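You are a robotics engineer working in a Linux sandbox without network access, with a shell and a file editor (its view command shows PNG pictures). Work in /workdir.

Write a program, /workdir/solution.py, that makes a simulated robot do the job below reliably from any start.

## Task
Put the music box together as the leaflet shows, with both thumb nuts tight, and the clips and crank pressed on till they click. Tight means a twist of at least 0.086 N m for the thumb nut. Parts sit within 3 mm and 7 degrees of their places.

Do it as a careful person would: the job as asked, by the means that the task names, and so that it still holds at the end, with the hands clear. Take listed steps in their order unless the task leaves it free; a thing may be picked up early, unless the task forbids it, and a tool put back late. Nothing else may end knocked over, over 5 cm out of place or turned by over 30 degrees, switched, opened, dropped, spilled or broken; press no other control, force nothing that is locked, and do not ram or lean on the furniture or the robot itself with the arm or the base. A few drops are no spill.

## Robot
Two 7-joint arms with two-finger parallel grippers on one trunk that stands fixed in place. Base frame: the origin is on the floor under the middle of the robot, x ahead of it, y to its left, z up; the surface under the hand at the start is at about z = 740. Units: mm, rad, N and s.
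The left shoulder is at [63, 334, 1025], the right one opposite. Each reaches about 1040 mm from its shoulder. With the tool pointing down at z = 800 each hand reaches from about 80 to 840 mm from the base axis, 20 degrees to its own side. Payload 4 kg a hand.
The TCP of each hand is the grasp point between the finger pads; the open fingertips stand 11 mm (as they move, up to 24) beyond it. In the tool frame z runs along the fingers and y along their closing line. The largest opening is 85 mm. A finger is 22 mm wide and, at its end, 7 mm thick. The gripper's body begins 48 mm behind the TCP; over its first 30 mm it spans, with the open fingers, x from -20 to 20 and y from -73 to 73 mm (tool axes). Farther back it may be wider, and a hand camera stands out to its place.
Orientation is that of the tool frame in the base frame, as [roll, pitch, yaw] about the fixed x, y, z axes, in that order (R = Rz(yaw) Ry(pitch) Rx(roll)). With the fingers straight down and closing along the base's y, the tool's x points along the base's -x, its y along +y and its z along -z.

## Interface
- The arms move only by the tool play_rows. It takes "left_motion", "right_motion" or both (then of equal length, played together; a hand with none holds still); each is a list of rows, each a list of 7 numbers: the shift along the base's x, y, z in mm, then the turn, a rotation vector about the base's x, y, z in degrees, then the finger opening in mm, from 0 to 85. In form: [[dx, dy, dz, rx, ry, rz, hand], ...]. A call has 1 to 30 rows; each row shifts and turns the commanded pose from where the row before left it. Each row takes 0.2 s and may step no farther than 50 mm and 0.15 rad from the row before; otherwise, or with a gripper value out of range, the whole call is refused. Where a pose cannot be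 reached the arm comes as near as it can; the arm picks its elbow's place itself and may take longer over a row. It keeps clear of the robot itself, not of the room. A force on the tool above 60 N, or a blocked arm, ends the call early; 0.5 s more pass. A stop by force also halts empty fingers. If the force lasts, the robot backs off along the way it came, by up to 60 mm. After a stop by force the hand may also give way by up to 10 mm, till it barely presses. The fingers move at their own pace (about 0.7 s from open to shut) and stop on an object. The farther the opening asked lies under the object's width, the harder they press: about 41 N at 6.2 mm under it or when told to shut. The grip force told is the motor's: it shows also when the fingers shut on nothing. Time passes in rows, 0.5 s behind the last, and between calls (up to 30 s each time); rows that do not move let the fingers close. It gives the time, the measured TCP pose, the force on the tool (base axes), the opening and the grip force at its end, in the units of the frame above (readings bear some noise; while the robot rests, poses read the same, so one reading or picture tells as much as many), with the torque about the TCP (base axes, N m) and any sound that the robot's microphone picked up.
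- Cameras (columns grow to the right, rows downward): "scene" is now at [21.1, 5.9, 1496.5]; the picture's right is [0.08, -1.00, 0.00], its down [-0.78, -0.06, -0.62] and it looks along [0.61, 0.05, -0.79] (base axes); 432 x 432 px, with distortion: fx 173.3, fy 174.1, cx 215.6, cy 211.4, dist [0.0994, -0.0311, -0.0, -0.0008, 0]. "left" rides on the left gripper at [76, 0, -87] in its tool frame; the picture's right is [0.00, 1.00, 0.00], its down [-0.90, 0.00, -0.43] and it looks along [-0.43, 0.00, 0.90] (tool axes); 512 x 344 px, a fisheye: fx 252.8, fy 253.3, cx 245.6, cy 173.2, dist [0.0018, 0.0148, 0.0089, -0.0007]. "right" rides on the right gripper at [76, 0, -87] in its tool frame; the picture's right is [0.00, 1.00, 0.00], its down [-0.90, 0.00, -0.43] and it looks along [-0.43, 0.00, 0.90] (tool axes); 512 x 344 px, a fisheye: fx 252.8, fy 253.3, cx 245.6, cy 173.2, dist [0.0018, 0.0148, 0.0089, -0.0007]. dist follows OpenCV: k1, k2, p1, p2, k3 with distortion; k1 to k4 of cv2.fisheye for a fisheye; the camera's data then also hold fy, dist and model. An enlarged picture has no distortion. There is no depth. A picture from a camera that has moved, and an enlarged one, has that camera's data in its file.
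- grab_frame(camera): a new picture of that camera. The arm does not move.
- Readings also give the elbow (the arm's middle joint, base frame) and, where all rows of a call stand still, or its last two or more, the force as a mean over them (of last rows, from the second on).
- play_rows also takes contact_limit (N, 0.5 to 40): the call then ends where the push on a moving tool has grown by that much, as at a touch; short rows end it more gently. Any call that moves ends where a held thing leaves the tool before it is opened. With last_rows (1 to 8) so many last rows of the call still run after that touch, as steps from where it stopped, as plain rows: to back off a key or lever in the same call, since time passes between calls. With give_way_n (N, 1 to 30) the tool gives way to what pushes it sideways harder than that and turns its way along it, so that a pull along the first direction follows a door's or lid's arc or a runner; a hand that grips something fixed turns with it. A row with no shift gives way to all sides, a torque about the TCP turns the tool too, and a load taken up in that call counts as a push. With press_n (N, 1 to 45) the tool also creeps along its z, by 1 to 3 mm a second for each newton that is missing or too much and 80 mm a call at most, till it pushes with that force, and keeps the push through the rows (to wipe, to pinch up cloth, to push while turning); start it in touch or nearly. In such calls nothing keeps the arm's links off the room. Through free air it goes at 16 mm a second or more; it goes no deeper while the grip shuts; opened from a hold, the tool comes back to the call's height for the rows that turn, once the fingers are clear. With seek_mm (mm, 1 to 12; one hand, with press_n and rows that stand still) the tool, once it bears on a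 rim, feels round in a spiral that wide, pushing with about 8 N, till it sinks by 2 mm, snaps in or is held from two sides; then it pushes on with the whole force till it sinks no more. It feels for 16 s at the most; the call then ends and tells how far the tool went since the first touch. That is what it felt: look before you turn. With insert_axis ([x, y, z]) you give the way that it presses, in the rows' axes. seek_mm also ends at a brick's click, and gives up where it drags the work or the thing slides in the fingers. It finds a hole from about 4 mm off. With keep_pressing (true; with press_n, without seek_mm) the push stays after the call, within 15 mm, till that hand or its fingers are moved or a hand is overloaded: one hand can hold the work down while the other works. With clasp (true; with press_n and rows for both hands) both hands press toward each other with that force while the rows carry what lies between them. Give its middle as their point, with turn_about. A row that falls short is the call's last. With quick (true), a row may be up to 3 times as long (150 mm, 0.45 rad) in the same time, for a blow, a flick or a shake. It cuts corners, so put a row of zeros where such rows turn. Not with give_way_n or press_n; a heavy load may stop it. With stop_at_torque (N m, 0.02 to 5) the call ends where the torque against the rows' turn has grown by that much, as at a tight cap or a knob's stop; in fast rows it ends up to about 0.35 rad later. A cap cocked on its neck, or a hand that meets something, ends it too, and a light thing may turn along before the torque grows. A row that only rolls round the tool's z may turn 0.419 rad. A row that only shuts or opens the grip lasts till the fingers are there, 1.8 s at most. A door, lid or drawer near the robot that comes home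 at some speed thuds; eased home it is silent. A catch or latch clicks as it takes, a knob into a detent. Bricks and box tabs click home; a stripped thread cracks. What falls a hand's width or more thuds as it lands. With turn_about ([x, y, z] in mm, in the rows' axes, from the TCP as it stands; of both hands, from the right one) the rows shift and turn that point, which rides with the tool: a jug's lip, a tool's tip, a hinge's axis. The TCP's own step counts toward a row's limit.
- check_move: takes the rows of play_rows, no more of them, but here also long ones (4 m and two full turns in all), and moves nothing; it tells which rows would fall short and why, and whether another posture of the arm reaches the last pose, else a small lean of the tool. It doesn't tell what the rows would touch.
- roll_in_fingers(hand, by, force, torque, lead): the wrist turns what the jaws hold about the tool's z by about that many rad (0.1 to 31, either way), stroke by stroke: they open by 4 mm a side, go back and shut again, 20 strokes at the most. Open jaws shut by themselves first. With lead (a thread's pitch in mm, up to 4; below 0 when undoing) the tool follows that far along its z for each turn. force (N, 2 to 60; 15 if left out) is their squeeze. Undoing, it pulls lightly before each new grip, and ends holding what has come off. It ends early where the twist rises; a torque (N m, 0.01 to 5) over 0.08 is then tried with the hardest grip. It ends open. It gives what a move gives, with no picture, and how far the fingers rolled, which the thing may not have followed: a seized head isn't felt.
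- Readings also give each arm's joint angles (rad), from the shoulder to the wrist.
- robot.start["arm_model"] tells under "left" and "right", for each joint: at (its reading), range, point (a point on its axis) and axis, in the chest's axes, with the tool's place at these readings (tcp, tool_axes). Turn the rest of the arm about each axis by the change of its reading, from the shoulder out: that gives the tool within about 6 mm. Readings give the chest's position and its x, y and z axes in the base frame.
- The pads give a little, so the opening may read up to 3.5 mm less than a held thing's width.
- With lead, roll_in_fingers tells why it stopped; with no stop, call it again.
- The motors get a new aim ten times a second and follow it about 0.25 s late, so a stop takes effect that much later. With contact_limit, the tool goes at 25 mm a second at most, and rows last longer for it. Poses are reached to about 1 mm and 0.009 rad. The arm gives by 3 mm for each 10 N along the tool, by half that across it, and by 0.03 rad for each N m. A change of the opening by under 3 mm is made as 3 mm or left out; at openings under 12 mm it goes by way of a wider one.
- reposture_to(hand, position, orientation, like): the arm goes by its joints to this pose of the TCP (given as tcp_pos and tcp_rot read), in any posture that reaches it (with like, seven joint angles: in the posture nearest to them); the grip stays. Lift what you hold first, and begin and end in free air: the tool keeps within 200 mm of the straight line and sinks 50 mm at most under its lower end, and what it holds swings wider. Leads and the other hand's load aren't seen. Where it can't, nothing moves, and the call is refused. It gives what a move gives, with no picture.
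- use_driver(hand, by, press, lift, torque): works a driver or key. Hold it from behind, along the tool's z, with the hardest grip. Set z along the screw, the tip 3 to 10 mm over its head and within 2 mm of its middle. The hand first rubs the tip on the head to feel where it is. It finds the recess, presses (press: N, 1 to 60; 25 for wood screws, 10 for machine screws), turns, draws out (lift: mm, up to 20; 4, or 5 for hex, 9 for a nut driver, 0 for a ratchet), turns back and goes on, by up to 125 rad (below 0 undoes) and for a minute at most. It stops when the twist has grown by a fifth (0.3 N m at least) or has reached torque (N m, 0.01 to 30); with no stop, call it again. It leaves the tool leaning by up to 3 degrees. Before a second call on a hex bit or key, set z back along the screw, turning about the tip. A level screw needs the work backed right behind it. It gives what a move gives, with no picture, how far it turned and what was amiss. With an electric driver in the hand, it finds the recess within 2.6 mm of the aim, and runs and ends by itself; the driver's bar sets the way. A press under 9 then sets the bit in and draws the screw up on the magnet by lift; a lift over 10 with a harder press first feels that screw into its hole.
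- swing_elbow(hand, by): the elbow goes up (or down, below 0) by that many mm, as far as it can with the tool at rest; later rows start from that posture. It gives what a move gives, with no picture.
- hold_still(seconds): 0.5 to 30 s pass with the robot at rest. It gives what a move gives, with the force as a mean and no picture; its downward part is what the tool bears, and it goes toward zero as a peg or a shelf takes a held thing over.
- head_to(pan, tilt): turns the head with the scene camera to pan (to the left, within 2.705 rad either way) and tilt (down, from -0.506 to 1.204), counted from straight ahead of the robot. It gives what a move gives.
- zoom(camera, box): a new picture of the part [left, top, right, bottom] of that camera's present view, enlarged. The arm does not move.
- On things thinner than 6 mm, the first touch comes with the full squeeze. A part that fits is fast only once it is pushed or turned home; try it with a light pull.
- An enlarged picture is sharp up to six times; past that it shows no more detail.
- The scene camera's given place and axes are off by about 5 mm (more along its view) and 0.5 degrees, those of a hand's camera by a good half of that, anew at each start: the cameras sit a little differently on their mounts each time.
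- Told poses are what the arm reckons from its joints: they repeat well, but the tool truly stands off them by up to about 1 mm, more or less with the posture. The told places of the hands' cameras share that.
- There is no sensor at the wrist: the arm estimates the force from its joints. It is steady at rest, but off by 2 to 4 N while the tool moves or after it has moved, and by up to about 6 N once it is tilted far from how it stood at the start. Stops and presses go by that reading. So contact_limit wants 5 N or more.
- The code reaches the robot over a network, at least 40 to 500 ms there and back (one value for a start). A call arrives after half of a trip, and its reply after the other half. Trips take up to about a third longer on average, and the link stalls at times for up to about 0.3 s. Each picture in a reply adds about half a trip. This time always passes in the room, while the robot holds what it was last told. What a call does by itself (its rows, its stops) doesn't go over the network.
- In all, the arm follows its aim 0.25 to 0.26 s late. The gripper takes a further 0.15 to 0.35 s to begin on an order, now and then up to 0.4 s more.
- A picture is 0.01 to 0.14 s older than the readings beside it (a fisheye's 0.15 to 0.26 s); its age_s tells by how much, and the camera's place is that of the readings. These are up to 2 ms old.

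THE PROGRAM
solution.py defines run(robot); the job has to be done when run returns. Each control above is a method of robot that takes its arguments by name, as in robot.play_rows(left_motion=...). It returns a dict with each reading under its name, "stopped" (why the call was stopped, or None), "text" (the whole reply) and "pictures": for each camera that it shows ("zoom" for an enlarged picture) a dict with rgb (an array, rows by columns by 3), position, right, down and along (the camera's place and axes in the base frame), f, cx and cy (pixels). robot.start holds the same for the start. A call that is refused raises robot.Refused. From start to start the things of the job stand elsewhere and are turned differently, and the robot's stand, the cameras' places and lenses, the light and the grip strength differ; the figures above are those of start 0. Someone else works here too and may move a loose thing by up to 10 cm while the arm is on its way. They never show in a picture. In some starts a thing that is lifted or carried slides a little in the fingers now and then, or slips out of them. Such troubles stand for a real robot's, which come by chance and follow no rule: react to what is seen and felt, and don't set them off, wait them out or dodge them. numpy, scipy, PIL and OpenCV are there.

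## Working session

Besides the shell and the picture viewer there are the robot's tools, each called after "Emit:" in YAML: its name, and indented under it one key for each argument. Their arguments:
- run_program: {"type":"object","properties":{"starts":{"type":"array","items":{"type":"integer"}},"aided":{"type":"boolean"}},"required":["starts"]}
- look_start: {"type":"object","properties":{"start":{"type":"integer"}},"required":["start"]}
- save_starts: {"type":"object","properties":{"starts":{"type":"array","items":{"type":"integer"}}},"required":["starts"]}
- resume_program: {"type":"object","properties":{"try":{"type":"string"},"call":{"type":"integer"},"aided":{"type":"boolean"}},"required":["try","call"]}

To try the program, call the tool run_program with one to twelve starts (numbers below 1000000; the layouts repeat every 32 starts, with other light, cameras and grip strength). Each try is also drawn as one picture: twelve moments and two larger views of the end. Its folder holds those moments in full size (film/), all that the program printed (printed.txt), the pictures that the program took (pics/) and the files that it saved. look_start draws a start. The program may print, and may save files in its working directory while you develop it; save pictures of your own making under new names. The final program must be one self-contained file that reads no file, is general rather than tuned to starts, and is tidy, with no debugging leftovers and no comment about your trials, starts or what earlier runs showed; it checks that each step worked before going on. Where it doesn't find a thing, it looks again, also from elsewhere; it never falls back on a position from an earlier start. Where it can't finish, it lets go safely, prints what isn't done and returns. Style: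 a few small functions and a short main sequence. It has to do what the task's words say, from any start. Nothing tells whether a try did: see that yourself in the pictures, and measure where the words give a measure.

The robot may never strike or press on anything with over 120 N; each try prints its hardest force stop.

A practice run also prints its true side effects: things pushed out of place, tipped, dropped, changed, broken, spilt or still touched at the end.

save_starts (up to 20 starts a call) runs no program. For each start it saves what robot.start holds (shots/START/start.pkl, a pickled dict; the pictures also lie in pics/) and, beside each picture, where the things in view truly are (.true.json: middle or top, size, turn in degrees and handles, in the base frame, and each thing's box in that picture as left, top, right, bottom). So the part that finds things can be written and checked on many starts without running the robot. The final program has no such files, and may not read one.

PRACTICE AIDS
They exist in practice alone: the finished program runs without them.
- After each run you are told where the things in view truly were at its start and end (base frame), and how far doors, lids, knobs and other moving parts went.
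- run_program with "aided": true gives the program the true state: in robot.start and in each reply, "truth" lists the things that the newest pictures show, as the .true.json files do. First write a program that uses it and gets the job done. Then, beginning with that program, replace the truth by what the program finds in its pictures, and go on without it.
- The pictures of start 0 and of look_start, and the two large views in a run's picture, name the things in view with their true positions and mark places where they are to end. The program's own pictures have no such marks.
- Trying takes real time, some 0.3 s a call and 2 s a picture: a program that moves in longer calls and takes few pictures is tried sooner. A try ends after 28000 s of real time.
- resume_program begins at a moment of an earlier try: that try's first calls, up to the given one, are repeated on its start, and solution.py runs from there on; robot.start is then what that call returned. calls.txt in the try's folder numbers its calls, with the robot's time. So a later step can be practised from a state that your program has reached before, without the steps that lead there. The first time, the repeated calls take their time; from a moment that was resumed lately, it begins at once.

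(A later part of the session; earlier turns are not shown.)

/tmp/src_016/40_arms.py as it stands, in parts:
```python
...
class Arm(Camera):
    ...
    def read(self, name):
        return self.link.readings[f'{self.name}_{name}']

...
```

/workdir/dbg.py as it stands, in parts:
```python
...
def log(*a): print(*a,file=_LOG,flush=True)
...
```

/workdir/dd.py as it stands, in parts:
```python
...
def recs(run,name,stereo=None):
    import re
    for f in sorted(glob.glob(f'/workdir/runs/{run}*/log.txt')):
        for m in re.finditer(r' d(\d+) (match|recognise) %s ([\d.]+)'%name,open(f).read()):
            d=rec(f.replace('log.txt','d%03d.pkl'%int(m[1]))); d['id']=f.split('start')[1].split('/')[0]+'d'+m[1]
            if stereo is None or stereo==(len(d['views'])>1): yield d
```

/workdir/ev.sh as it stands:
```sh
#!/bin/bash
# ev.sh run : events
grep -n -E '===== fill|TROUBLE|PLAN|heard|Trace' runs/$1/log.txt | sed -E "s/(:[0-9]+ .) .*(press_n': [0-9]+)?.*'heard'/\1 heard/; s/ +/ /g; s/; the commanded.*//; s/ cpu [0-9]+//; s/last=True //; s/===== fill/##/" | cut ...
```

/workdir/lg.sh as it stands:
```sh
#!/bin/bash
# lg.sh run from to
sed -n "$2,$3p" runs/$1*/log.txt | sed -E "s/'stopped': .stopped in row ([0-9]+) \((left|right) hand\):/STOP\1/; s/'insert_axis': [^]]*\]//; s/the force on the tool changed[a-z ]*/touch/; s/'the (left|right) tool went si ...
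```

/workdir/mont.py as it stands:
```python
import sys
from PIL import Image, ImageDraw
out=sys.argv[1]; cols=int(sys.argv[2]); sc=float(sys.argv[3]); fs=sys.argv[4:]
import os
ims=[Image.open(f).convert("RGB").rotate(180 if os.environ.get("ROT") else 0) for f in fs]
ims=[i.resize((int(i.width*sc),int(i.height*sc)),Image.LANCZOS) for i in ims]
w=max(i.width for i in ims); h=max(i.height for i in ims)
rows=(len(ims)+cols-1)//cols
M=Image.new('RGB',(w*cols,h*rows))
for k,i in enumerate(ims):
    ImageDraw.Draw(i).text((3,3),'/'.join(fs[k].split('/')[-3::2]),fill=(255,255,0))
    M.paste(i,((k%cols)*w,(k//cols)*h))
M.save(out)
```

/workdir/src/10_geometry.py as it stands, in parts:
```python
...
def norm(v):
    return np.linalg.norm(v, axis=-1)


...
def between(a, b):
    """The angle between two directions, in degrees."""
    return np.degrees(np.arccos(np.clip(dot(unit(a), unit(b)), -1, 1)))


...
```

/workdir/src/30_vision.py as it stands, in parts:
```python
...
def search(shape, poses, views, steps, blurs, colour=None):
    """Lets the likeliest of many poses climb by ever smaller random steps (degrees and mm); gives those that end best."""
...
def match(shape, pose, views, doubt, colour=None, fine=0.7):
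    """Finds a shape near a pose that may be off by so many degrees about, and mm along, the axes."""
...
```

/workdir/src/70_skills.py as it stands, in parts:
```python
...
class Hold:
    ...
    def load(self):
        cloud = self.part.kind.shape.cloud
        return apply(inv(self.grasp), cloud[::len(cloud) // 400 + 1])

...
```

```bash
cd /workdir && ./ev.sh 017_start18 | tail -n 22; n=$(grep -n "fill steel comb" runs/017_start18/log.txt | cut -d: -f1); ./lg.sh 017_start18 $((n+9)) $((n+42)) 175
```

```text
142:## bearing clip t 291.2
143:PLAN bearing clip cost 2.82 left w33.4 from [-184. 333. 7.] tilts 32 60 end [17. 49. 71.]
169:138 l heard: 'snap'}
173:## bearing clip t 365.3
174:PLAN bearing clip cost 5.13 left w33.4 last=False from [ 7. 167. 4.] tilts 1 0 end [-137. 92. 6.]
179:TROUBLE the bearing clip is no longer where it was
194:PLAN bearing clip cost 5.12 left w9.5 last=False from [ 69. 239. 7.] tilts 1 0 end [-137. 92. 6.]
217:PLAN bearing clip cost 2.90 right w33.4 from [-136. 83. 6.] tilts 31 60 end [ 18. -63. 71.]
271:TROUBLE the bearing clip is not in its seat
279:PLAN bearing clip cost 0.45 right w33.4 from [ 20. -57. 78.] tilts 1 0 end [ 19. -59. 71.]
302:261 r heard: 'snap'}
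306:## flywheel t 644.1
307:PLAN flywheel cost 0.10 right w22.0 from [-197. -428. 12.] tilts 15 15 end [-24. 71. 46.]
340:## comb block t 690.4
341:PLAN comb block cost 1.23 right w22 from [121. -87. 10.] tilts 3 15 end [-33. -8. 56.]
375:## steel comb t 743.2
376:PLAN steel comb cost 0.44 left w70 from [-129. 209. 10.] tilts 1 0 end [-33. -5. 73.]
409:## thumb nut t 789.5
410:PLAN thumb nut cost 0.30 left w22 from [ 80. 148. 8.] tilts 1 0 end [-33. 15. 86.]
465:## thumb nut t 1092.1
466:PLAN thumb nut cost 0.32 left w22 from [-84. 144. 9.] tilts 1 0 end [-34. -33. 86.]
544:TROUBLE the thumb nut does not go home
 TRUTH steel comb [-128. 210. 42.] {'yaw': -88.0, 'tilt': 1}
328 l n14 d[ 0.01 -0.2 30. ] -> [-138.85 208.76 49.62] F[-0.4 0.2 -1.6] g70.0/40 {cl: 15} 
 d92 match comb 0.81 at [-128.08 208.92 41.01] moved [ 0.19 -1.3 0.42] [-0.86 0.05 0.27]
 TRUTH steel comb [-22. -5. 109.] {'yaw': -88.0, 'tilt': 0}
330 l n13 d[ 113.04 -210.95 66.71] -> [-32.96 -5.48 116.52] F[-0.4 0.5 -1.1] g70.0/40 
 d93 match comb 0.82 at [-22.28 -5.42 108.03] moved [-0.07 0. -0.15] [-0.03 0.16 0.06]
 d94 match case 0.75 at [ 0.82 -0.91 42.83] moved [-0.4 -3.63 0.33] [-0.25 -0.09 -0.01]
 TRUTH steel comb [-21. -9. 98.] {'yaw': -88.0, 'tilt': 1}
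333 l n4 d[ 0.47 -3.87 -11.08] -> [-32.59 -9.5 105.72] F[-0.5 0.5 -1.7] g70.0/41 
 d95 match comb 0.77 at [-22.07 -9.24 97.17] moved [-0.11 -0.02 -0.01] [-0.2 -0.24 0.25]
 d96 match case 0.80 at [ 0.71 -0.8 42.79] moved [-0.18 0.3 0.29] [ 0.05 0. -0.09]
 TRUTH steel comb [-21. -9. 88.] {'yaw': -89.0, 'tilt': 0}
336 l n3 d[-0.08 0.46 -9.09] -> [-31.98 -9.22 96.32] F[-0.8 -0.3 -0.6] g70.0/40 
 d97 match comb 0.75 at [-21.52 -9.04 87.91] moved [-0.06 0.03 -0.01] [-0.26 -0.21 0.24]
 d98 match case 0.79 at [ 0.76 -0.87 42.87] moved [ 0.05 -0.12 0.37] [ 0. -0.03 -0.01]
339 l n2 d[-0.58 0.12 0.39] -> [-33.27 -8.98 96.22] F[-0.8 0.1 -0.8] g70.0/40 
 TRUTH steel comb [-22. -9. 75.] {'yaw': -89.0, 'tilt': 1}
340 l n9 d[ -0. -0. -13.] -> [-33.37 -8.87 83.32] F[ 0.3 -1.2 0.3] g70.0/40 {cl: 7} 
341 l n3 -> [-33.37 -8.87 83.32] F[ 0.4 -1.1 0.3] g77.6/0 
342 l n14 d[ 0.02 -0.89 29.99] -> [-33.32 -10.58 113.42] F[-0.1 -0.1 0.1] g77.6/0 {cl: 15} 
343 l n7 d[-9.97 66.35 78.22] -> [-40.97 56.49 192.02] F[-0.1 0.8 -1.3] g77.6/0 
344 l n3 -> [-41.07 56.49 191.92] F[ 0.1 0.9 -1.2] g85.2/0 
346 l n6 d[ 26.35 -78.39 16.39] -> [-17.27 -22.37 208.12] F[ 0. 0.4 -0.9] g85.2/0 
 d99 match case 0.83 at [ 1.02 -0.85 42.62] moved [0.23 0.02 0.12] [0.05 0.09 0.04]
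 d100 match comb 0.75 at [-22.66 -9.13 71.06] moved [-1.04 -0.21 1.97] [-4.93 -1.43 -0.42]
===== fill thumb nut t 789.5
PLAN thumb nut cost 0.30 left w22 last=True from [ 80. 148. 8.] tilts 1 0 end [-33. 15. 86.] cpu 7
349 l n3 -> [-17.27 -22.27 208.22] F[ 0. 0.3 -0.9] g36.0/0 
350 l n11 d[ 92.03 173.49 -135.48] -> [ 80.4 148.22 72.72] F[-0.3 0.1 -1. ] g36.0/0 
 d101 match nut 0.95 at [ 80.52 148.68 8.23] moved [0.14 0.26 0.04] [0.06 0.29 0. ]
352 l n2 d[ -0.03 0.22 -14.93] -> [ 80.31 148.42 58.62] F[-0.4 1. -1.3] g36.0/0 
353 l n15 d[ 0.03 0.06 -30.83] -> [ 80.41 148.61 26.52] F[ 0.1 0.3 -0.4] g36.0/0 {cl: 7} 
354 l n3 -> [ 80.41 148.51 26.72] F[-0.1 0.3 0.1] g22.0/40 
 TRUTH thumb nut [ 81. 149. 38.] {'yaw': 91.0, 'tilt': 0}
```

```bash
cd /workdir && ./lg.sh 017_start18 425 545 200 | grep -E "roll|match nut|TRUTH" | cut -c1-230 | head -36; rm -f v/a.png; python3 mont.py v/a.png 3 0.85 runs/017_start18/d100.jpg $(grep "match nut" runs/017_start18/log.txt | sed -n '8p;$p' | awk '{printf "runs/017_start18/%s.jpg ", $1}')
```

```text
 d105 match nut 0.96 at [-33.09 14.59 100.8 ] moved [ 0.02 -0.02 0.01] [-0.12 -0.06 0. ]
 TRUTH thumb nut [-32. 16. 93.] {'yaw': 31.0, 'tilt': 1}
 d107 match nut 0.97 at [-32.95 14.89 93.01] moved [ 0.01 -0.01 0.01] [-0.05 -0.07 -0. ]
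 TRUTH thumb nut [-33. 16. 86.] {'yaw': 32.0, 'tilt': 0}
368 l roll n1 d[0 0 0] -> [-33.62 15.35 103.32] F[-0.2 0. 0. ] g33.6/0 {'by': 20, 'lead': 1.0, 'torque': 0.15} {'fingers rolled': 16.232, 'strokes': 6}
 TRUTH thumb nut [-33. 16. 82.] {'yaw': -48.0, 'tilt': 0}
369 l roll n1 d[0 0 0] -> [-33.53 15.04 100.82] F[ 0.4 0.6 -0.6] g31.6/0 {'by': 20, 'lead': 1.0, 'torque': 0.15} {'stopped': 'the twist at the wrist rose to the torque asked for', 'fingers rolled': 10
 d110 match nut 0.85 at [-33.81 14.49 82.4 ] moved [-0.23 -0.49 2.95] [-1.44 0.18 0. ]
 d112 match nut 0.88 at [-33.13 15.6 82.39] moved [0.22 0.27 2.67] [ 0.48 -0.32 -0. ]
 d113 match nut 0.90 at [-33.43 14.96 82.47] moved [-0.29 -0.64 0.08] [-1.4 0.05 -0.01]
390 l roll n1 d[0 0 0] -> [-33.73 15.25 102.42] F[-0.9 0.1 -0.5] g31.6/0 {'by': -8, 'lead': -1.0, 'force': 40} {'fingers rolled': -7.994, 'strokes': 4}
391 l roll n1 d[0 0 0] -> [-33.82 15.55 102.02] F[ 0.1 0.3 -0.7] g31.6/0 {'by': 20, 'lead': 1.0, 'torque': 0.15} {'stopped': 'the twist at the wrist rose to the torque asked for', 'fingers rolled': 7.
 d115 match nut 0.87 at [-34.11 15.32 81.99] moved [-0.53 0.1 2.38] [-0.27 0.89 -0. ]
 d116 match nut 0.93 at [-83.71 143.48 8.75] moved [-0.13 -0.65 0.09] [-1.37 0.47 -0.01]
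 TRUTH thumb nut [-83. 144. 38.] {'yaw': -54.0, 'tilt': 1}
 d117 match nut 0.97 at [-83.63 143.18 38.03] moved [-0.1 -0.04 -0.22] [-1.14 -0.09 0. ]
 TRUTH thumb nut [-33. -32. 112.] {'yaw': 26.0, 'tilt': 1}
 d118 match nut 0.98 at [-33.5 -32.78 112.1 ] moved [ 0.02 -0.02 0.12] [-0.01 0.15 0. ]
 TRUTH thumb nut [-34. -32. 102.] {'yaw': 26.0, 'tilt': 1}
 d120 match nut 0.98 at [-34.15 -33.1 101.98] moved [ 0.01 -0. 0. ] [-0.02 -0.05 0. ]
 TRUTH thumb nut [-33. -32. 92.] {'yaw': 26.0, 'tilt': 1}
 d122 match nut 0.97 at [-33.24 -33.06 92.19] moved [0.02 0. 0. ] [ 0.02 -0.12 0. ]
 TRUTH thumb nut [-33. -32. 87.] {'yaw': 24.0, 'tilt': 1}
420 l roll n1 d[0 0 0] -> [-34.87 -31.74 106.72] F[-0.2 0.7 0.2] g31.6/0 {'by': 20, 'lead': 1.0, 'torque': 0.15} {'stopped': 'the twist at the wrist rose to the torque asked for', 'fingers rolled': 0.
 d125 match nut 0.90 at [-33.43 -32.28 86.5 ] moved [ 0.33 -0.28 6.77] [ 0.84 -0.51 0. ]
 d127 match nut 0.90 at [-33.76 -32.77 85.83] moved [0.26 0.15 6.64] [-0.66 0.05 -0. ]
 d128 match nut 0.92 at [-33.49 -32.65 86.42] moved [0.27 0.12 0.59] [ 0.21 -0.58 0.01]
441 l roll n1 d[0 0 0] -> [-33.38 -32.08 112.92] F[-0.2 -0.5 -0.8] g20.4/40 {'by': -8, 'lead': -1.0, 'force': 40} {'stopped': 'it has come off its thread and is still held', 'fingers rolled': -2.618, 
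442 l roll n1 d[0 0 0] -> [-33.59 -32.38 112.02] F[-0.5 0.7 0.2] g31.2/0 {'by': 20, 'lead': 1.0, 'torque': 0.15} {'stopped': 'the twist at the wrist rose to the torque asked for', 'fingers rolled': 5.
 d130 match nut 0.87 at [-34.26 -32.96 86.24] moved [-0.35 -0.23 6.72] [-0.78 0.97 -0. ]
 d132 match nut 0.88 at [-35.15 -32.21 86.76] moved [-1.21 -0.21 7.33] [ 0.17 1.49 -0. ]
 d133 match nut 0.93 at [-33.67 -33.14 86.33] moved [ 1.48 -0.93 -0.43] [-0.52 -2.07 0.01]
463 l roll n1 d[0 0 0] -> [-34.47 -31.95 112.82] F[ 0.4 -0.9 -0.7] g20.4/41 {'by': -8, 'lead': -1.0, 'force': 40} {'stopped': 'it has come off its thread and is still held', 'fingers rolled': -2.793, 
464 l roll n1 d[0 0 0] -> [-32.88 -32.1 111.62] F[ 0. -0.2 -0.3] g31.6/0 {'by': 20, 'lead': 1.0, 'torque': 0.15} {'stopped': 'the twist at the wrist rose to the torque asked for', 'fingers rolled': 6.
 d135 match nut 0.92 at [-33.82 -31.97 85.94] moved [-0.2 -0.33 6.57] [ 0.73 0.67 -0. ]
 d137 match nut 0.92 at [-33.83 -32.15 85.8 ] moved [-0.23 -0.46 6.5 ] [ 0.97 0.36 -0. ]
```

View /workdir/v/a.png

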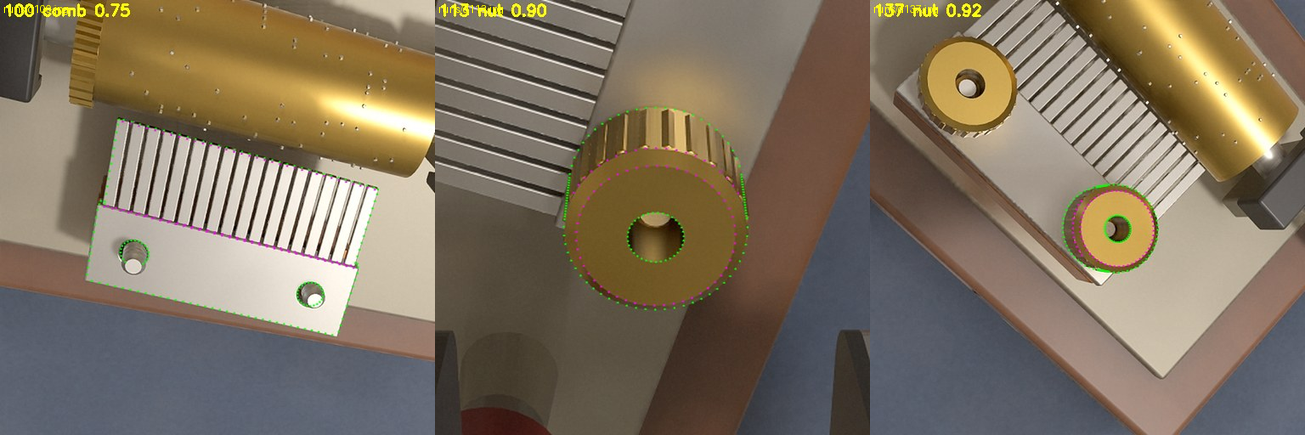

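```bash
cd /workdir && ./lg.sh 017_start18 234 271 175 | grep -v "match case"; echo; ./lg.sh 017_start8 320 363 175 | grep -E "press_n|cl: 7|TRUTH|match clip"
```

```text
197 r n4 d[ 0.72 2.85 -16.15] -> [ 18. -81.53 103.52] F[ 3.1 0.5 -2.9] g33.6/40 
 d52 match clip 0.90 at [ 17.37 -60.99 96.75] moved [-0.03 -0.17 -0.04] [ 0.41 -0.12 -0.16]
 TRUTH bearing clip [ 18. -62. 88.] {'yaw': -88.0, 'tilt': 4}
200 r n3 d[ 0.99 0.18 -8.47] -> [ 19.29 -82.08 94.92] F[ 3.4 0.9 -2. ] g33.6/41 
 d55 match clip 0.89 at [ 18.3 -61.34 88.17] moved [-0.06 -0.09 -0.09] [ 1.08 -0.26 -0.45]
203 r n2 d[-0.4 2. 1.3] -> [ 19.17 -79.57 96.22] F[ 2.7 0. -2.2] g33.6/41 
 TRUTH bearing clip [ 18. -60. 80.] {'yaw': -87.0, 'tilt': 6}
204 r n7 d[ 0. 0. -9.] -> [ 19.37 -79.58 87.32] F[ 2.1 0.5 -1.7] g33.6/41 {cl: 7} 
205 r n7 -> [ 19.38 -79.28 84.92] F[-3.6 -4. 16.3] g33.6/41 {'press_n': 16, } 
206 r n7 -> [ 19.48 -79.28 84.52] F[-5.6 -5.8 23.7] g33.6/41 {'press_n': 24, } 
207 r n7 -> [ 19.49 -79.08 85.02] F[ 1.2 -0.4 3.7] g33.6/41 {'press_n': 4, } 
208 r n3 -> [ 19.48 -79.18 85.02] F[ 2.6 -0.5 -1.7] g40.8/0 
209 r n14 d[ 0.38 0.02 30. ] -> [ 18.79 -79.06 111.72] F[ 3.6 -0.2 -3.4] g40.8/0 {cl: 15} 
210 r n3 d[ 0.38 0.02 17.45] -> [ 19.78 -79.29 129.12] F[ 2.7 1.4 -2.3] g40.8/0 
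211 r n3 -> [ 19.78 -79.29 129.12] F[ 2.7 1.3 -2.2] g0.0/26 
212 r n9 d[-2.38 19.23 -5.55] -> [ 17.81 -60.02 122.92] F[ 0.2 0.2 -2.4] g0.0/27 
213 r n10 d[ 0.22 0.03 -17.85] -> [ 17.8 -60.12 112.02] F[ 0.8 -0.4 -0.1] g0.0/27 {cl: 7} {STOP9 touch'}
214 r n5 d[ 0.22 0.13 -6.95] -> [ 17.7 -60.11 112.02] F[ 1.2 -0.5 -0.4] g0.0/26 {cl: 7} {STOP3 touch'}
215 r n7 -> [ 17.7 -60.11 111.62] F[-5.2 -3.4 19.2] g0.0/31 {'press_n': 20, } 
216 r n7 -> [ 17.81 -60.02 111.32] F[-9.5 -5.4 32.6] g0.0/31 {'press_n': 33, } 
217 r n7 -> [ 17.91 -59.92 111.22] F[-13.8 -7.2 44.5] g0.0/31 {'press_n': 45, } 
218 r n7 -> [ 18.01 -59.92 111.22] F[-14.3 -7.4 46. ] g0.0/31 {'press_n': 45, } 
219 r n8 d[ 0. 0. -2.1] -> [ 18.11 -59.83 111.22] F[-14.8 -7.6 47.5] g0.0/31 
220 r n7 -> [ 18.31 -60.03 111.82] F[ 0.1 -1.1 4.2] g0.0/30 {'press_n': 4, } 
221 r n5 d[-0. -0. 20.] -> [ 17.8 -60.32 129.72] F[ 3.8 -0.4 -2.6] g0.0/26 
222 r n6 d[34.85 -1.59 85.85] -> [ 52.25 -62.24 215.12] F[ 3. -2.3 -1.4] g0.0/27 
223 r n3 -> [ 52.25 -62.24 215.22] F[ 3.1 -2.2 -1.3] g85.2/0 
225 r n6 d[-82.01 -16.22 -5.58] -> [-29.96 -76.56 209.12] F[ 1.4 -1.6 -1.2] g85.2/0 
 d58 match clip 0.86 at [ 18.78 -58.35 77.23] moved [ 0.1 3.04 -0.18] [ 0.24 -0.33 0.98]
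228 r n29 d[ 1.05 -9.09 0.32] -> [-30.42 -84.45 209.22] F[ 1.2 -2. -0.4] g85.2/0 
230 r n6 d[67.9 49.6 6.16] -> [ 38.88 -36.69 215.52] F[ 1.1 -1.9 -0.7] g85.2/0 
 d60 match clip 0.75 at [ 19.59 -56.79 77.29] moved [0.38 3.31 0.18] [-0.76 0.07 0.88]
TROUBLE the bearing clip is not in its seat

 TRUTH bearing clip [ 5. -58. 87.] {'yaw': -91.0, 'tilt': 4}
 d77 match clip 0.92 at [ 5.42 -61.46 88.61] moved [-0.05 -0.04 -0.19] [ 2.05 -0.2 -0.39]
279 r n7 d[ 0. 0. -9.] -> [ 5.26 -82.27 93.05] F[2.6 0.3 2. ] g33.7/31 {cl: 7} {STOP6 touch'}
 d79 match clip 0.96 at [ 5.93 -62.27 90.95] moved [ 0.05 -0.09 -0.09] [1.35 0.5 0.1 ]
284 r n7 d[ 0. 0. -9.] -> [ 4. -81.31 93.65] F[ 1.6 -0.7 1.8] g33.7/30 {cl: 7} {STOP6 touch'}
 d81 match clip 0.96 at [ 4.81 -61.11 90.28] moved [ 0.01 -0.08 -0.01] [ 0.13 -0.02 0.08]
 TRUTH bearing clip [ 5. -58. 78.] {'yaw': -91.0, 'tilt': 7}
289 r n7 d[ 0. 0. -9.] -> [ 5.11 -81.16 87.45] F[ 2.5 -0.8 2.1] g33.7/30 {cl: 7} 
290 r n7 -> [ 4.92 -80.95 85.35] F[-2.1 -2.9 14.7] g33.7/31 {'press_n': 16, } 
291 r n7 -> [ 5.02 -80.95 85.15] F[-5.7 -4.6 24.3] g33.7/30 {'press_n': 24, } 
292 r n7 -> [ 4.93 -80.65 85.65] F[2.6 1. 3.2] g33.7/31 {'press_n': 4, } 
298 r n10 d[ 0.45 0.54 -18.65] -> [ 3.78 -65.78 112.05] F[0. 0.5 0.9] g0.0/19 {cl: 7} {STOP8 touch'}
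299 r n5 d[-0.65 -0.16 -7.45] -> [ 3.07 -66.05 112.35] F[ 0.1 -0.2 1.4] g0.0/20 {cl: 7} {STOP4 touch'}
300 r n7 -> [ 2.97 -66.05 111.95] F[-7.4 -3. 20. ] g0.0/21 {'press_n': 20, } 
301 r n7 -> [ 3.27 -66.06 111.85] F[-13.7 -5.5 33.7] g0.0/21 {'press_n': 33, } 
302 r n7 -> [ 3.37 -66.07 111.75] F[-19.2 -7.3 44.9] g0.0/21 {'press_n': 45, } 
303 r n7 -> [ 3.57 -66.08 111.65] F[-18.8 -7.2 44.7] g0.0/21 {'press_n': 45, } 
305 r n7 -> [ 3.79 -65.69 112.35] F[-0.3 -0.3 3.8] g0.0/20 {'press_n': 4, } 
 d84 match clip 0.84 at [ 6.94 -58.23 76.74] moved [ 0.62 3.22 -0.7 ] [-0.8 -0.67 0.12]
 d86 match clip 0.76 at [ 6.71 -58.16 76.29] moved [ 0.12 2.56 -1.05] [-0.7 0.02 0.45]
```

```bash
cd /workdir && cat > homes.py <<'E'
# offsets seen by the seat checks
import glob,re,sys,pickle,numpy as np,collections
R=collections.defaultdict(list)
for f in sorted(glob.glob(f'runs/{sys.argv[1]}*/log.txt')):
    L=open(f).read().splitlines()
    for a,b in zip(L,L[1:]):
        m=re.match(r'\s+d(\d+) match (\w+) ([\d.]+) at .* moved \[(.*)\] \[(.*)\]',b)
        if m and 'match case' in a and m[2]!='case':
            t=np.array(m[4].split(),float); r=np.array(m[5].split(),float)
            R[m[2]].append((float(m[3]),*t,np.linalg.norm(r),f.split('/')[1].replace('start','')+'d'+m[1]))
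np.set_printoptions(precision=2,suppress=True)
for k,v in R.items():
    A=np.array([x[:5] for x in v]); print(k,len(v),'med',np.median(A,0),'p10',np.percentile(A,10,0),'p90',np.percentile(A,90,0))
    print('    odd',[(x[5],)+tuple(round(float(y),1) for y in x[:5]) for x in v if abs(x[3])>1.2 or x[4]>2.5][:9])
E
python3 homes.py '01[67]'
```

```text
cylinder 22 med [0.72 0.08 0.29 0.38 0.67] p10 [ 0.66 -0.46 -0.22 -0.68  0.32] p90 [0.74 0.65 0.93 0.92 1.19]
    odd [('017_8d46', 0.7, 0.4, 0.9, -1.8, 2.0)]
flywheel 20 med [ 0.87  0.07  0.01 -0.31  0.27] p10 [ 0.84 -0.47 -0.3  -0.48  0.12] p90 [0.9  0.27 0.37 0.15 0.48]
    odd []
block 20 med [0.83 0.04 0.11 0.03 0.72] p10 [ 0.79 -0.42 -0.64 -0.45  0.32] p90 [0.86 0.43 0.49 0.54 0.97]
    odd []
comb 20 med [ 0.77 -0.39 -0.2  -0.53  1.13] p10 [ 0.75 -0.8  -0.71 -1.37  0.74] p90 [ 0.79  0.06  0.25 -0.02  1.53]
    odd [('016_6d120', 0.8, -0.8, -0.7, -1.4, 1.0), ('016_9d83', 0.8, -0.4, -0.8, -1.4, 1.2), ('017_18d100', 0.8, -1.0, -0.2, 2.0, 5.2), ('017_6d94', 0.8, -0.7, -0.4, -1.4, 1.0), ('017_7d95', 0.8, -0.6, -0.3, -1.2, 1.3)]
nut 47 med [ 0.85 -0.22 -0.27  0.52  0.98] p10 [ 0.83 -0.45 -0.57 -0.02  0.6 ] p90 [0.89 0.2  0.11 6.53 1.43]
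    odd [('017_18d110', 0.8, -0.2, -0.5, 3.0, 1.5), ('017_18d112', 0.9, 0.2, 0.3, 2.7, 0.6), ('017_18d115', 0.9, -0.5, 0.1, 2.4, 0.9), ('017_18d125', 0.9, 0.3, -0.3, 6.8, 1.0), ('017_18d127', 0.9, 0.3, 0.1, 6.6, 0.7), ('017_18d130', 0.9, -0.3, -0.2, 6.7, 1.2), ('017_18d132', 0.9, -1.2, -0.2, 7.3, 1.5), ('017_18d135', 0.9, -0.2, -0.3, 6.6, 1.0), ('017_18d137', 0.9, -0.2, -0.5, 6.5, 1.0)]
drawer 18 med [ 0.79  0.23  0.1  -0.68  0.82] p10 [ 0.73 -0.   -0.46 -1.25  0.35] p90 [ 0.86  0.59  0.71 -0.13  2.05]
    odd [('017_13d118', 0.7, -0.8, 0.0, -0.3, 2.6), ('017_6d128', 0.8, 0.1, 1.8, -2.8, 1.4), ('017_7d131', 0.8, 0.7, 0.1, -1.0, 3.6), ('017_8d205', 0.8, 0.1, 1.3, -1.6, 1.4)]
cover 18 med [ 0.88  0.42 -0.04  0.41  0.4 ] p10 [ 0.85 -0.49 -0.71  0.07  0.22] p90 [0.91 1.04 0.55 0.79 0.68]
    odd []
clip 20 med [ 0.77  0.17 -0.1  -0.15  1.27] p10 [ 0.38 -1.08 -4.11 -4.15  0.51] p90 [0.87 2.17 3.22 0.99 7.67]
    odd [('016_10d37', 0.6, 2.1, -0.3, 0.9, 12.6), ('016_10d39', 0.7, 2.4, -0.4, 7.0, 12.4), ('016_6d41', 0.4, -1.4, -2.6, -6.8, 2.5), ('016_6d43', 0.3, 2.4, -3.7, -12.4, 4.9), ('016_7d66', 0.4, -1.1, -9.2, -0.4, 6.7), ('016_7d68', 0.4, -1.5, -1.2, -3.9, 7.1), ('017_14d54', 0.5, -0.2, -7.8, -3.3, 3.4), ('017_14d56', 0.5, 0.2, -0.8, -0.1, 3.2)]
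crank 10 med [ 0.81  0.83 -0.96 -2.09  6.46] p10 [ 0.72 -1.07 -1.41 -2.32  5.04] p90 [ 0.85  1.5  -0.56 -0.55  6.87]
    odd [('016_9d194', 0.8, -1.0, -1.0, -2.3, 6.7), ('016_9d196', 0.7, -1.5, -1.4, -2.2, 5.1), ('017_15d123', 0.8, 1.2, -1.1, -2.6, 6.9), ('017_15d125', 0.8, 0.5, -1.2, 0.2, 6.9), ('017_15d127', 0.8, 1.5, -0.6, -2.3, 6.2), ('017_15d129', 0.8, 1.6, -0.7, -2.1, 6.3), ('017_9d162', 0.8, 0.3, -0.9, -1.6, 6.6), ('017_9d164', 0.7, -0.1, -1.7, -2.0, 4.3), ('017_9d166', 0.8, 1.2, -0.4, -1.5, 6.2)]
```

```bash
cd /workdir && ./lg.sh 017_start18 228 246 175 | grep "match case"; ./lg.sh 017_start8 312 340 175 | grep "match case"; ./ev.sh 017_start14 | sed -n 5,12p; grep -n "match case" runs/017_start14/log.txt | sed -n 9,20p | cut -c1-110; rm -f v/a.png; python3 mont.py v/a.png 3 0.85 runs/017_start18/d055.jpg runs/017_start18/d056.jpg runs/017_start18/d057.jpg  runs/017_start8/d081.jpg runs/017_start8/d082.jpg runs/017_start8/d075.jpg
```

```text
 d51 match case 0.75 at [ 0.28 1.05 43.12] moved [0.29 1.79 0.62] [-0.19 0.18 0.17]
 d53 match case 0.61 at [ 0.32 0.94 43.14] moved [0.18 0.03 0.64] [-0.2 0.1 -0.05]
 d54 match case 0.62 at [ 0.14 1.06 43.13] moved [-0. 0.15 0.63] [-0.3 0.08 0.12]
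 d56 match case 0.65 at [ 0.15 1.63 43.23] moved [-0.1 0.84 0.73] [-0.68 0.15 -0.12]
 d74 match case 0.71 at [-8.77 1.14 43.92] moved [-1.12 0.12 1.42] [ 0.04 -0.02 0.06]
 d76 match case 0.68 at [-8.75 0.71 43.59] moved [-0. -0.45 1.09] [-0.2 -0.15 -0.17]
 d78 match case 0.70 at [-8.53 0.83 43.54] moved [0.12 0.27 1.04] [-0.16 -0.03 -0.1 ]
 d80 match case 0.65 at [-8.72 1.01 43.62] moved [-0.21 0.29 1.12] [-0.12 -0.08 0.18]
 d82 match case 0.70 at [-8.9 1.05 43.52] moved [-0.24 0.14 1.02] [-0.03 -0.03 0.01]
182:149 l heard: 'snap'}
185:## bearing clip t 427.2
186:PLAN bearing clip cost 5.09 left w9.5 last=False from [-173. 321. 5.] tilts 4 0 end [-120. 322. 6.]
209:PLAN bearing clip cost 2.67 right w33.4 from [-121. 312. 5.] tilts 46 45 end [ 18. -61. 71.]
267:TROUBLE the bearing clip is not in its seat
275:PLAN bearing clip cost 0.50 right w33.4 from [ 9. -72. 76.] tilts 1 15 end [ 12. -62. 71.]
335:285 r heard: 'snap'}
338:## flywheel t 765.2
161:  d38 match case 0.81 at [ 0.1   0.78 42.16] moved [ 0.54  0.36 -0.34] [-0.03  0.18  0.01]
167:  d40 match case 0.79 at [-0.08  0.73 42.24] moved [-0.04 -0.03 -0.26] [-0.05  0.2   0.05]
224:  d48 match case 0.81 at [-0.27 -0.33 42.89] moved [-0.04 -1.02  0.39] [-0.25  0.03 -0.08]
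228:  d50 match case 0.80 at [-0.3  -0.73 42.98] moved [-0.01 -0.21  0.48] [-0.23 -0.04 -0.01]
232:  d52 match case 0.79 at [-0.76 -0.48 43.23] moved [-0.48  0.42  0.73] [-0.17  0.04  0.04]
261:  d53 match case 0.79 at [-5.08 -1.85 43.18] moved [-4.29 -1.26  0.68] [-0.18  0.01 -1.86]
265:  d55 match case 0.79 at [-4.51 -0.41 43.63] moved [0.58 1.58 1.13] [ 0.01 -0.19  0.04]
271:  d57 match case 0.81 at [-4.49  0.43 43.24] moved [-0.12  0.83  0.74] [ 0.07 -0.15  0.04]
288:  d62 match case 0.85 at [-5.25 -1.86 43.46] moved [-0.88 -2.34  0.96] [-0.14  0.08 -0.11]
292:  d64 match case 0.85 at [-5.39 -1.67 43.69] moved [-0.08  0.3   1.19] [-0.1   0.03 -0.  ]
296:  d66 match case 0.87 at [-5.46 -1.53 43.82] moved [-0.04  0.21  1.32] [-0.1   0.02  0.03]
301:  d68 match case 0.84 at [-5.39 -1.81 43.59] moved [ 0.08 -0.2   1.09] [-0.17 -0.   -0.01]
```

View /workdir/v/a.png

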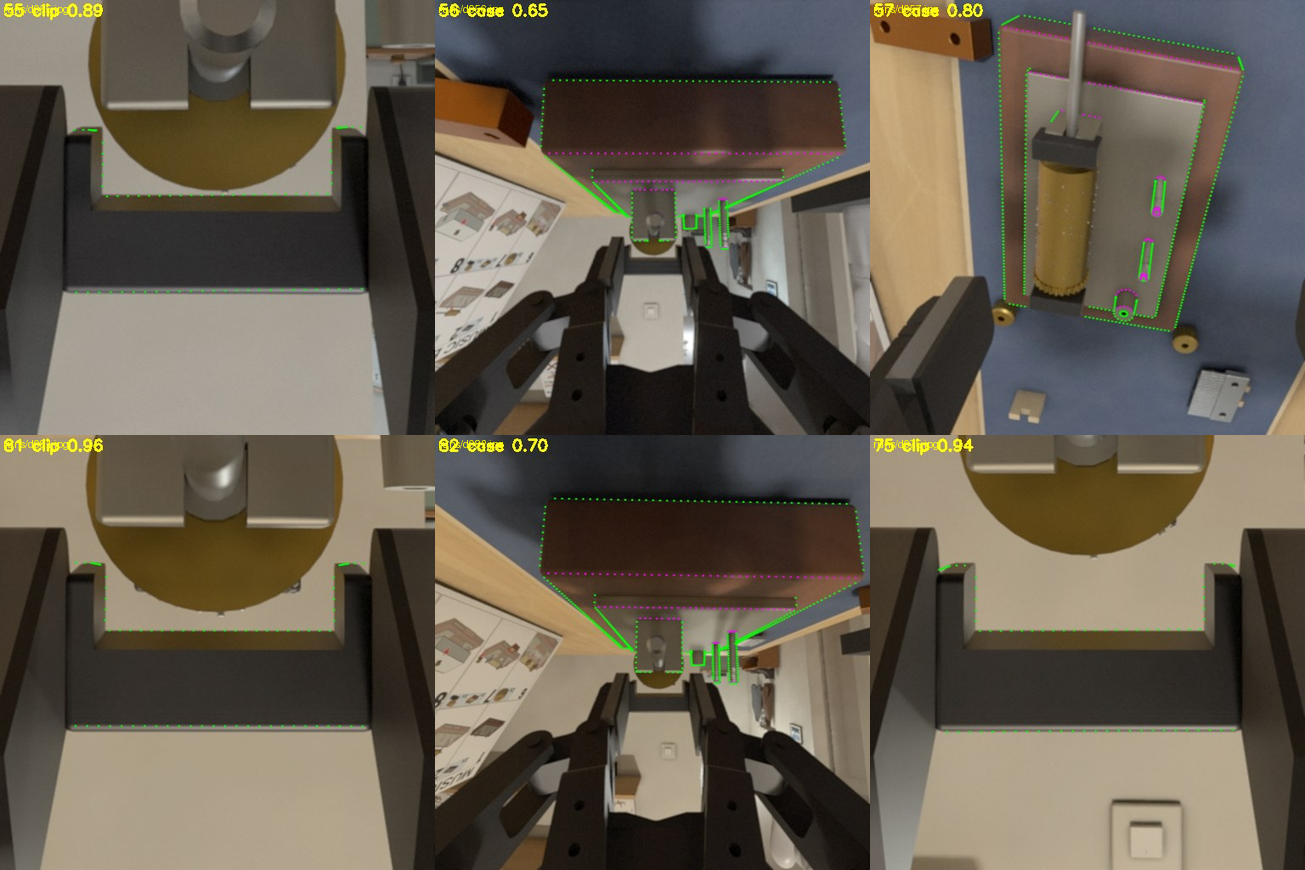

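```bash
cd /workdir && ./lg.sh 017_start14 213 252 150 | grep -E "press_n|cl: 7|TRUTH|match clip"; cat > clips.py <<'E'
from dd import *
import re,sys
for f in sorted(glob.glob(f'runs/{sys.argv[1]}*/log.txt')):
    T=open(f).read()
    for blk in re.split(r'\n(?=PLAN|=====)',T):
        if not blk.startswith('PLAN bearing') or 'last=True' not in blk.split('\n')[0]: continue
        blk=blk.split('TROUBLE')[0]
        cs=re.findall(r'd(\d+) match case ([\d.]+)',blk)
        if len(cs)<3: continue
        d=pickle.load(open(f.replace('log.txt','d%03d.pkl'%int(cs[1][0])),'rb')); v=d['views'][0]
        ang=between(v['tool'][:3,3]+20*v['tool'][:3,2]-v['pose'][:3,3],-Z)
        pecks=len(re.findall(r"d\[\s*-?0\.\s+-?0\.\s+-9\.\]",blk))
        sn=re.search(r"(press_n': (\d+))?[^\n]*snap",blk); n=re.findall(r"press_n': (\d+)[^\n]*snap",blk)
        print(f"{ang:.0f}:{pecks}{'+' if sn else '-'}{n[0] if n else ''}",end=' ')
E
python3 clips.py '01[67]' | tr ' ' '\n' | sort -n | tr '\n' ' '
```

```text
 d45 match clip 0.89 at [-120.85 312.81 6.86] moved [-0.2 0.62 2.17] [ 0.77 -3.96 -0.06]
177 r n15 d[ 2.78 0.15 -30.57] -> [-122.29 305.32 26.08] F[-0.9 -1.1 4.9] g40.3/0 {cl: 7} 
 d46 match clip 0.83 at [-122.7 312.52 35.89] moved [0.08 0.1 0.1 ] [-0.08 -0.32 0.82]
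 TRUTH bearing clip [ 20. -63. 110.] {'yaw': -96.0, 'tilt': 2}
 d47 match clip 0.79 at [ 18.7 -62.34 112.08] moved [-0.04 -0.02 -0.01] [-0.24 -0.09 -0.01]
 TRUTH bearing clip [ 19. -63. 95.] {'yaw': -96.0, 'tilt': 2}
 d49 match clip 0.93 at [ 19.66 -58.43 96.79] moved [ 1.52 4.83 -0.71] [-2.39 -0.1 -5.6 ]
 TRUTH bearing clip [ 18. -67. 85.] {'yaw': -90.0, 'tilt': 4}
 d51 match clip 0.85 at [ 17.8 -62.3 87.28] moved [0.06 0.2 0.01] [ 0.05 -0.1 -0.16]
 TRUTH bearing clip [ 18. -68. 78.] {'yaw': -90.0, 'tilt': 4}
192 r n7 d[ 0. 0. -9.] -> [ 19.43 -87.89 86.28] F[ 0.8 -0.1 2. ] g33.9/39 {cl: 7} 
193 r n7 -> [ 19.33 -88.1 83.48] F[-3.8 -1.9 15.7] g33.9/39 {'press_n': 16, } 
194 r n7 -> [ 19.43 -88.09 83.18] F[-6.9 -3.3 24.1] g33.9/38 {'press_n': 24, } 
195 r n7 -> [ 19.33 -88. 83.68] F[ 0.8 -0.2 3.5] g33.9/39 {'press_n': 4, } 
 TRUTH bearing clip [ 18. -69. 74.] {'yaw': -89.0, 'tilt': 21}
201 r n10 d[ -0.05 0.04 -18.51] -> [ 17.43 -60.24 112.48] F[0.5 0.1 2.4] g0.0/29 {cl: 7} {STOP9 touch'}
202 r n6 d[-0.25 -1.46 -7.41] -> [ 17.81 -59.73 112.38] F[-0.6 1.4 3.1] g0.0/24 {cl: 7} {STOP4 touch'}
203 r n7 -> [ 18.23 -60.12 108.08] F[-2.9 -0.7 20.2] g0.0/29 {'press_n': 20, } 
204 r n7 -> [ 18.82 -60. 107.78] F[-8.3 -2.8 33.9] g0.0/29 {'press_n': 33, } 
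205 r n7 -> [ 31.46 -60.99 103.18] F[12.7 -1.8 36.9] g0.0/24 {'press_n': 45, } 
206 r n7 -> [ 31.36 -60.99 103.18] F[ 7.7 -3.2 45.4] g0.0/24 {'press_n': 45, } 
 TRUTH pin cylinder [ 11. -34. 69.] {'yaw': 176.0, 'tilt': 90}
2:2+20 3:3- 9:2+16 9:3+33 10:1- 10:2+33 10:3+24 10:4+24 10:5+24 11:1+20 23:1+33 24:1+24 25:1+24 25:1+24 25:2+33 26:1+24 26:1+24 26:1+24 27:1+16 27:1+24 27:3- 27:3- 29:2+24 31:2+24 31:2+24 34:2+16 35:1+16 52:1+33 55:2+33 58:1- 71:1+33 73:1+16 80:1+16 81:1+24 81:1- 82:1- 84:1+33 91:1+33 92:1+24 92:4+33 93:1- 94:1+16 94:1+16 94:1+33 94:2+33 95:1+33 96:1+24 96:1- 96:3- 103:1+24 
```

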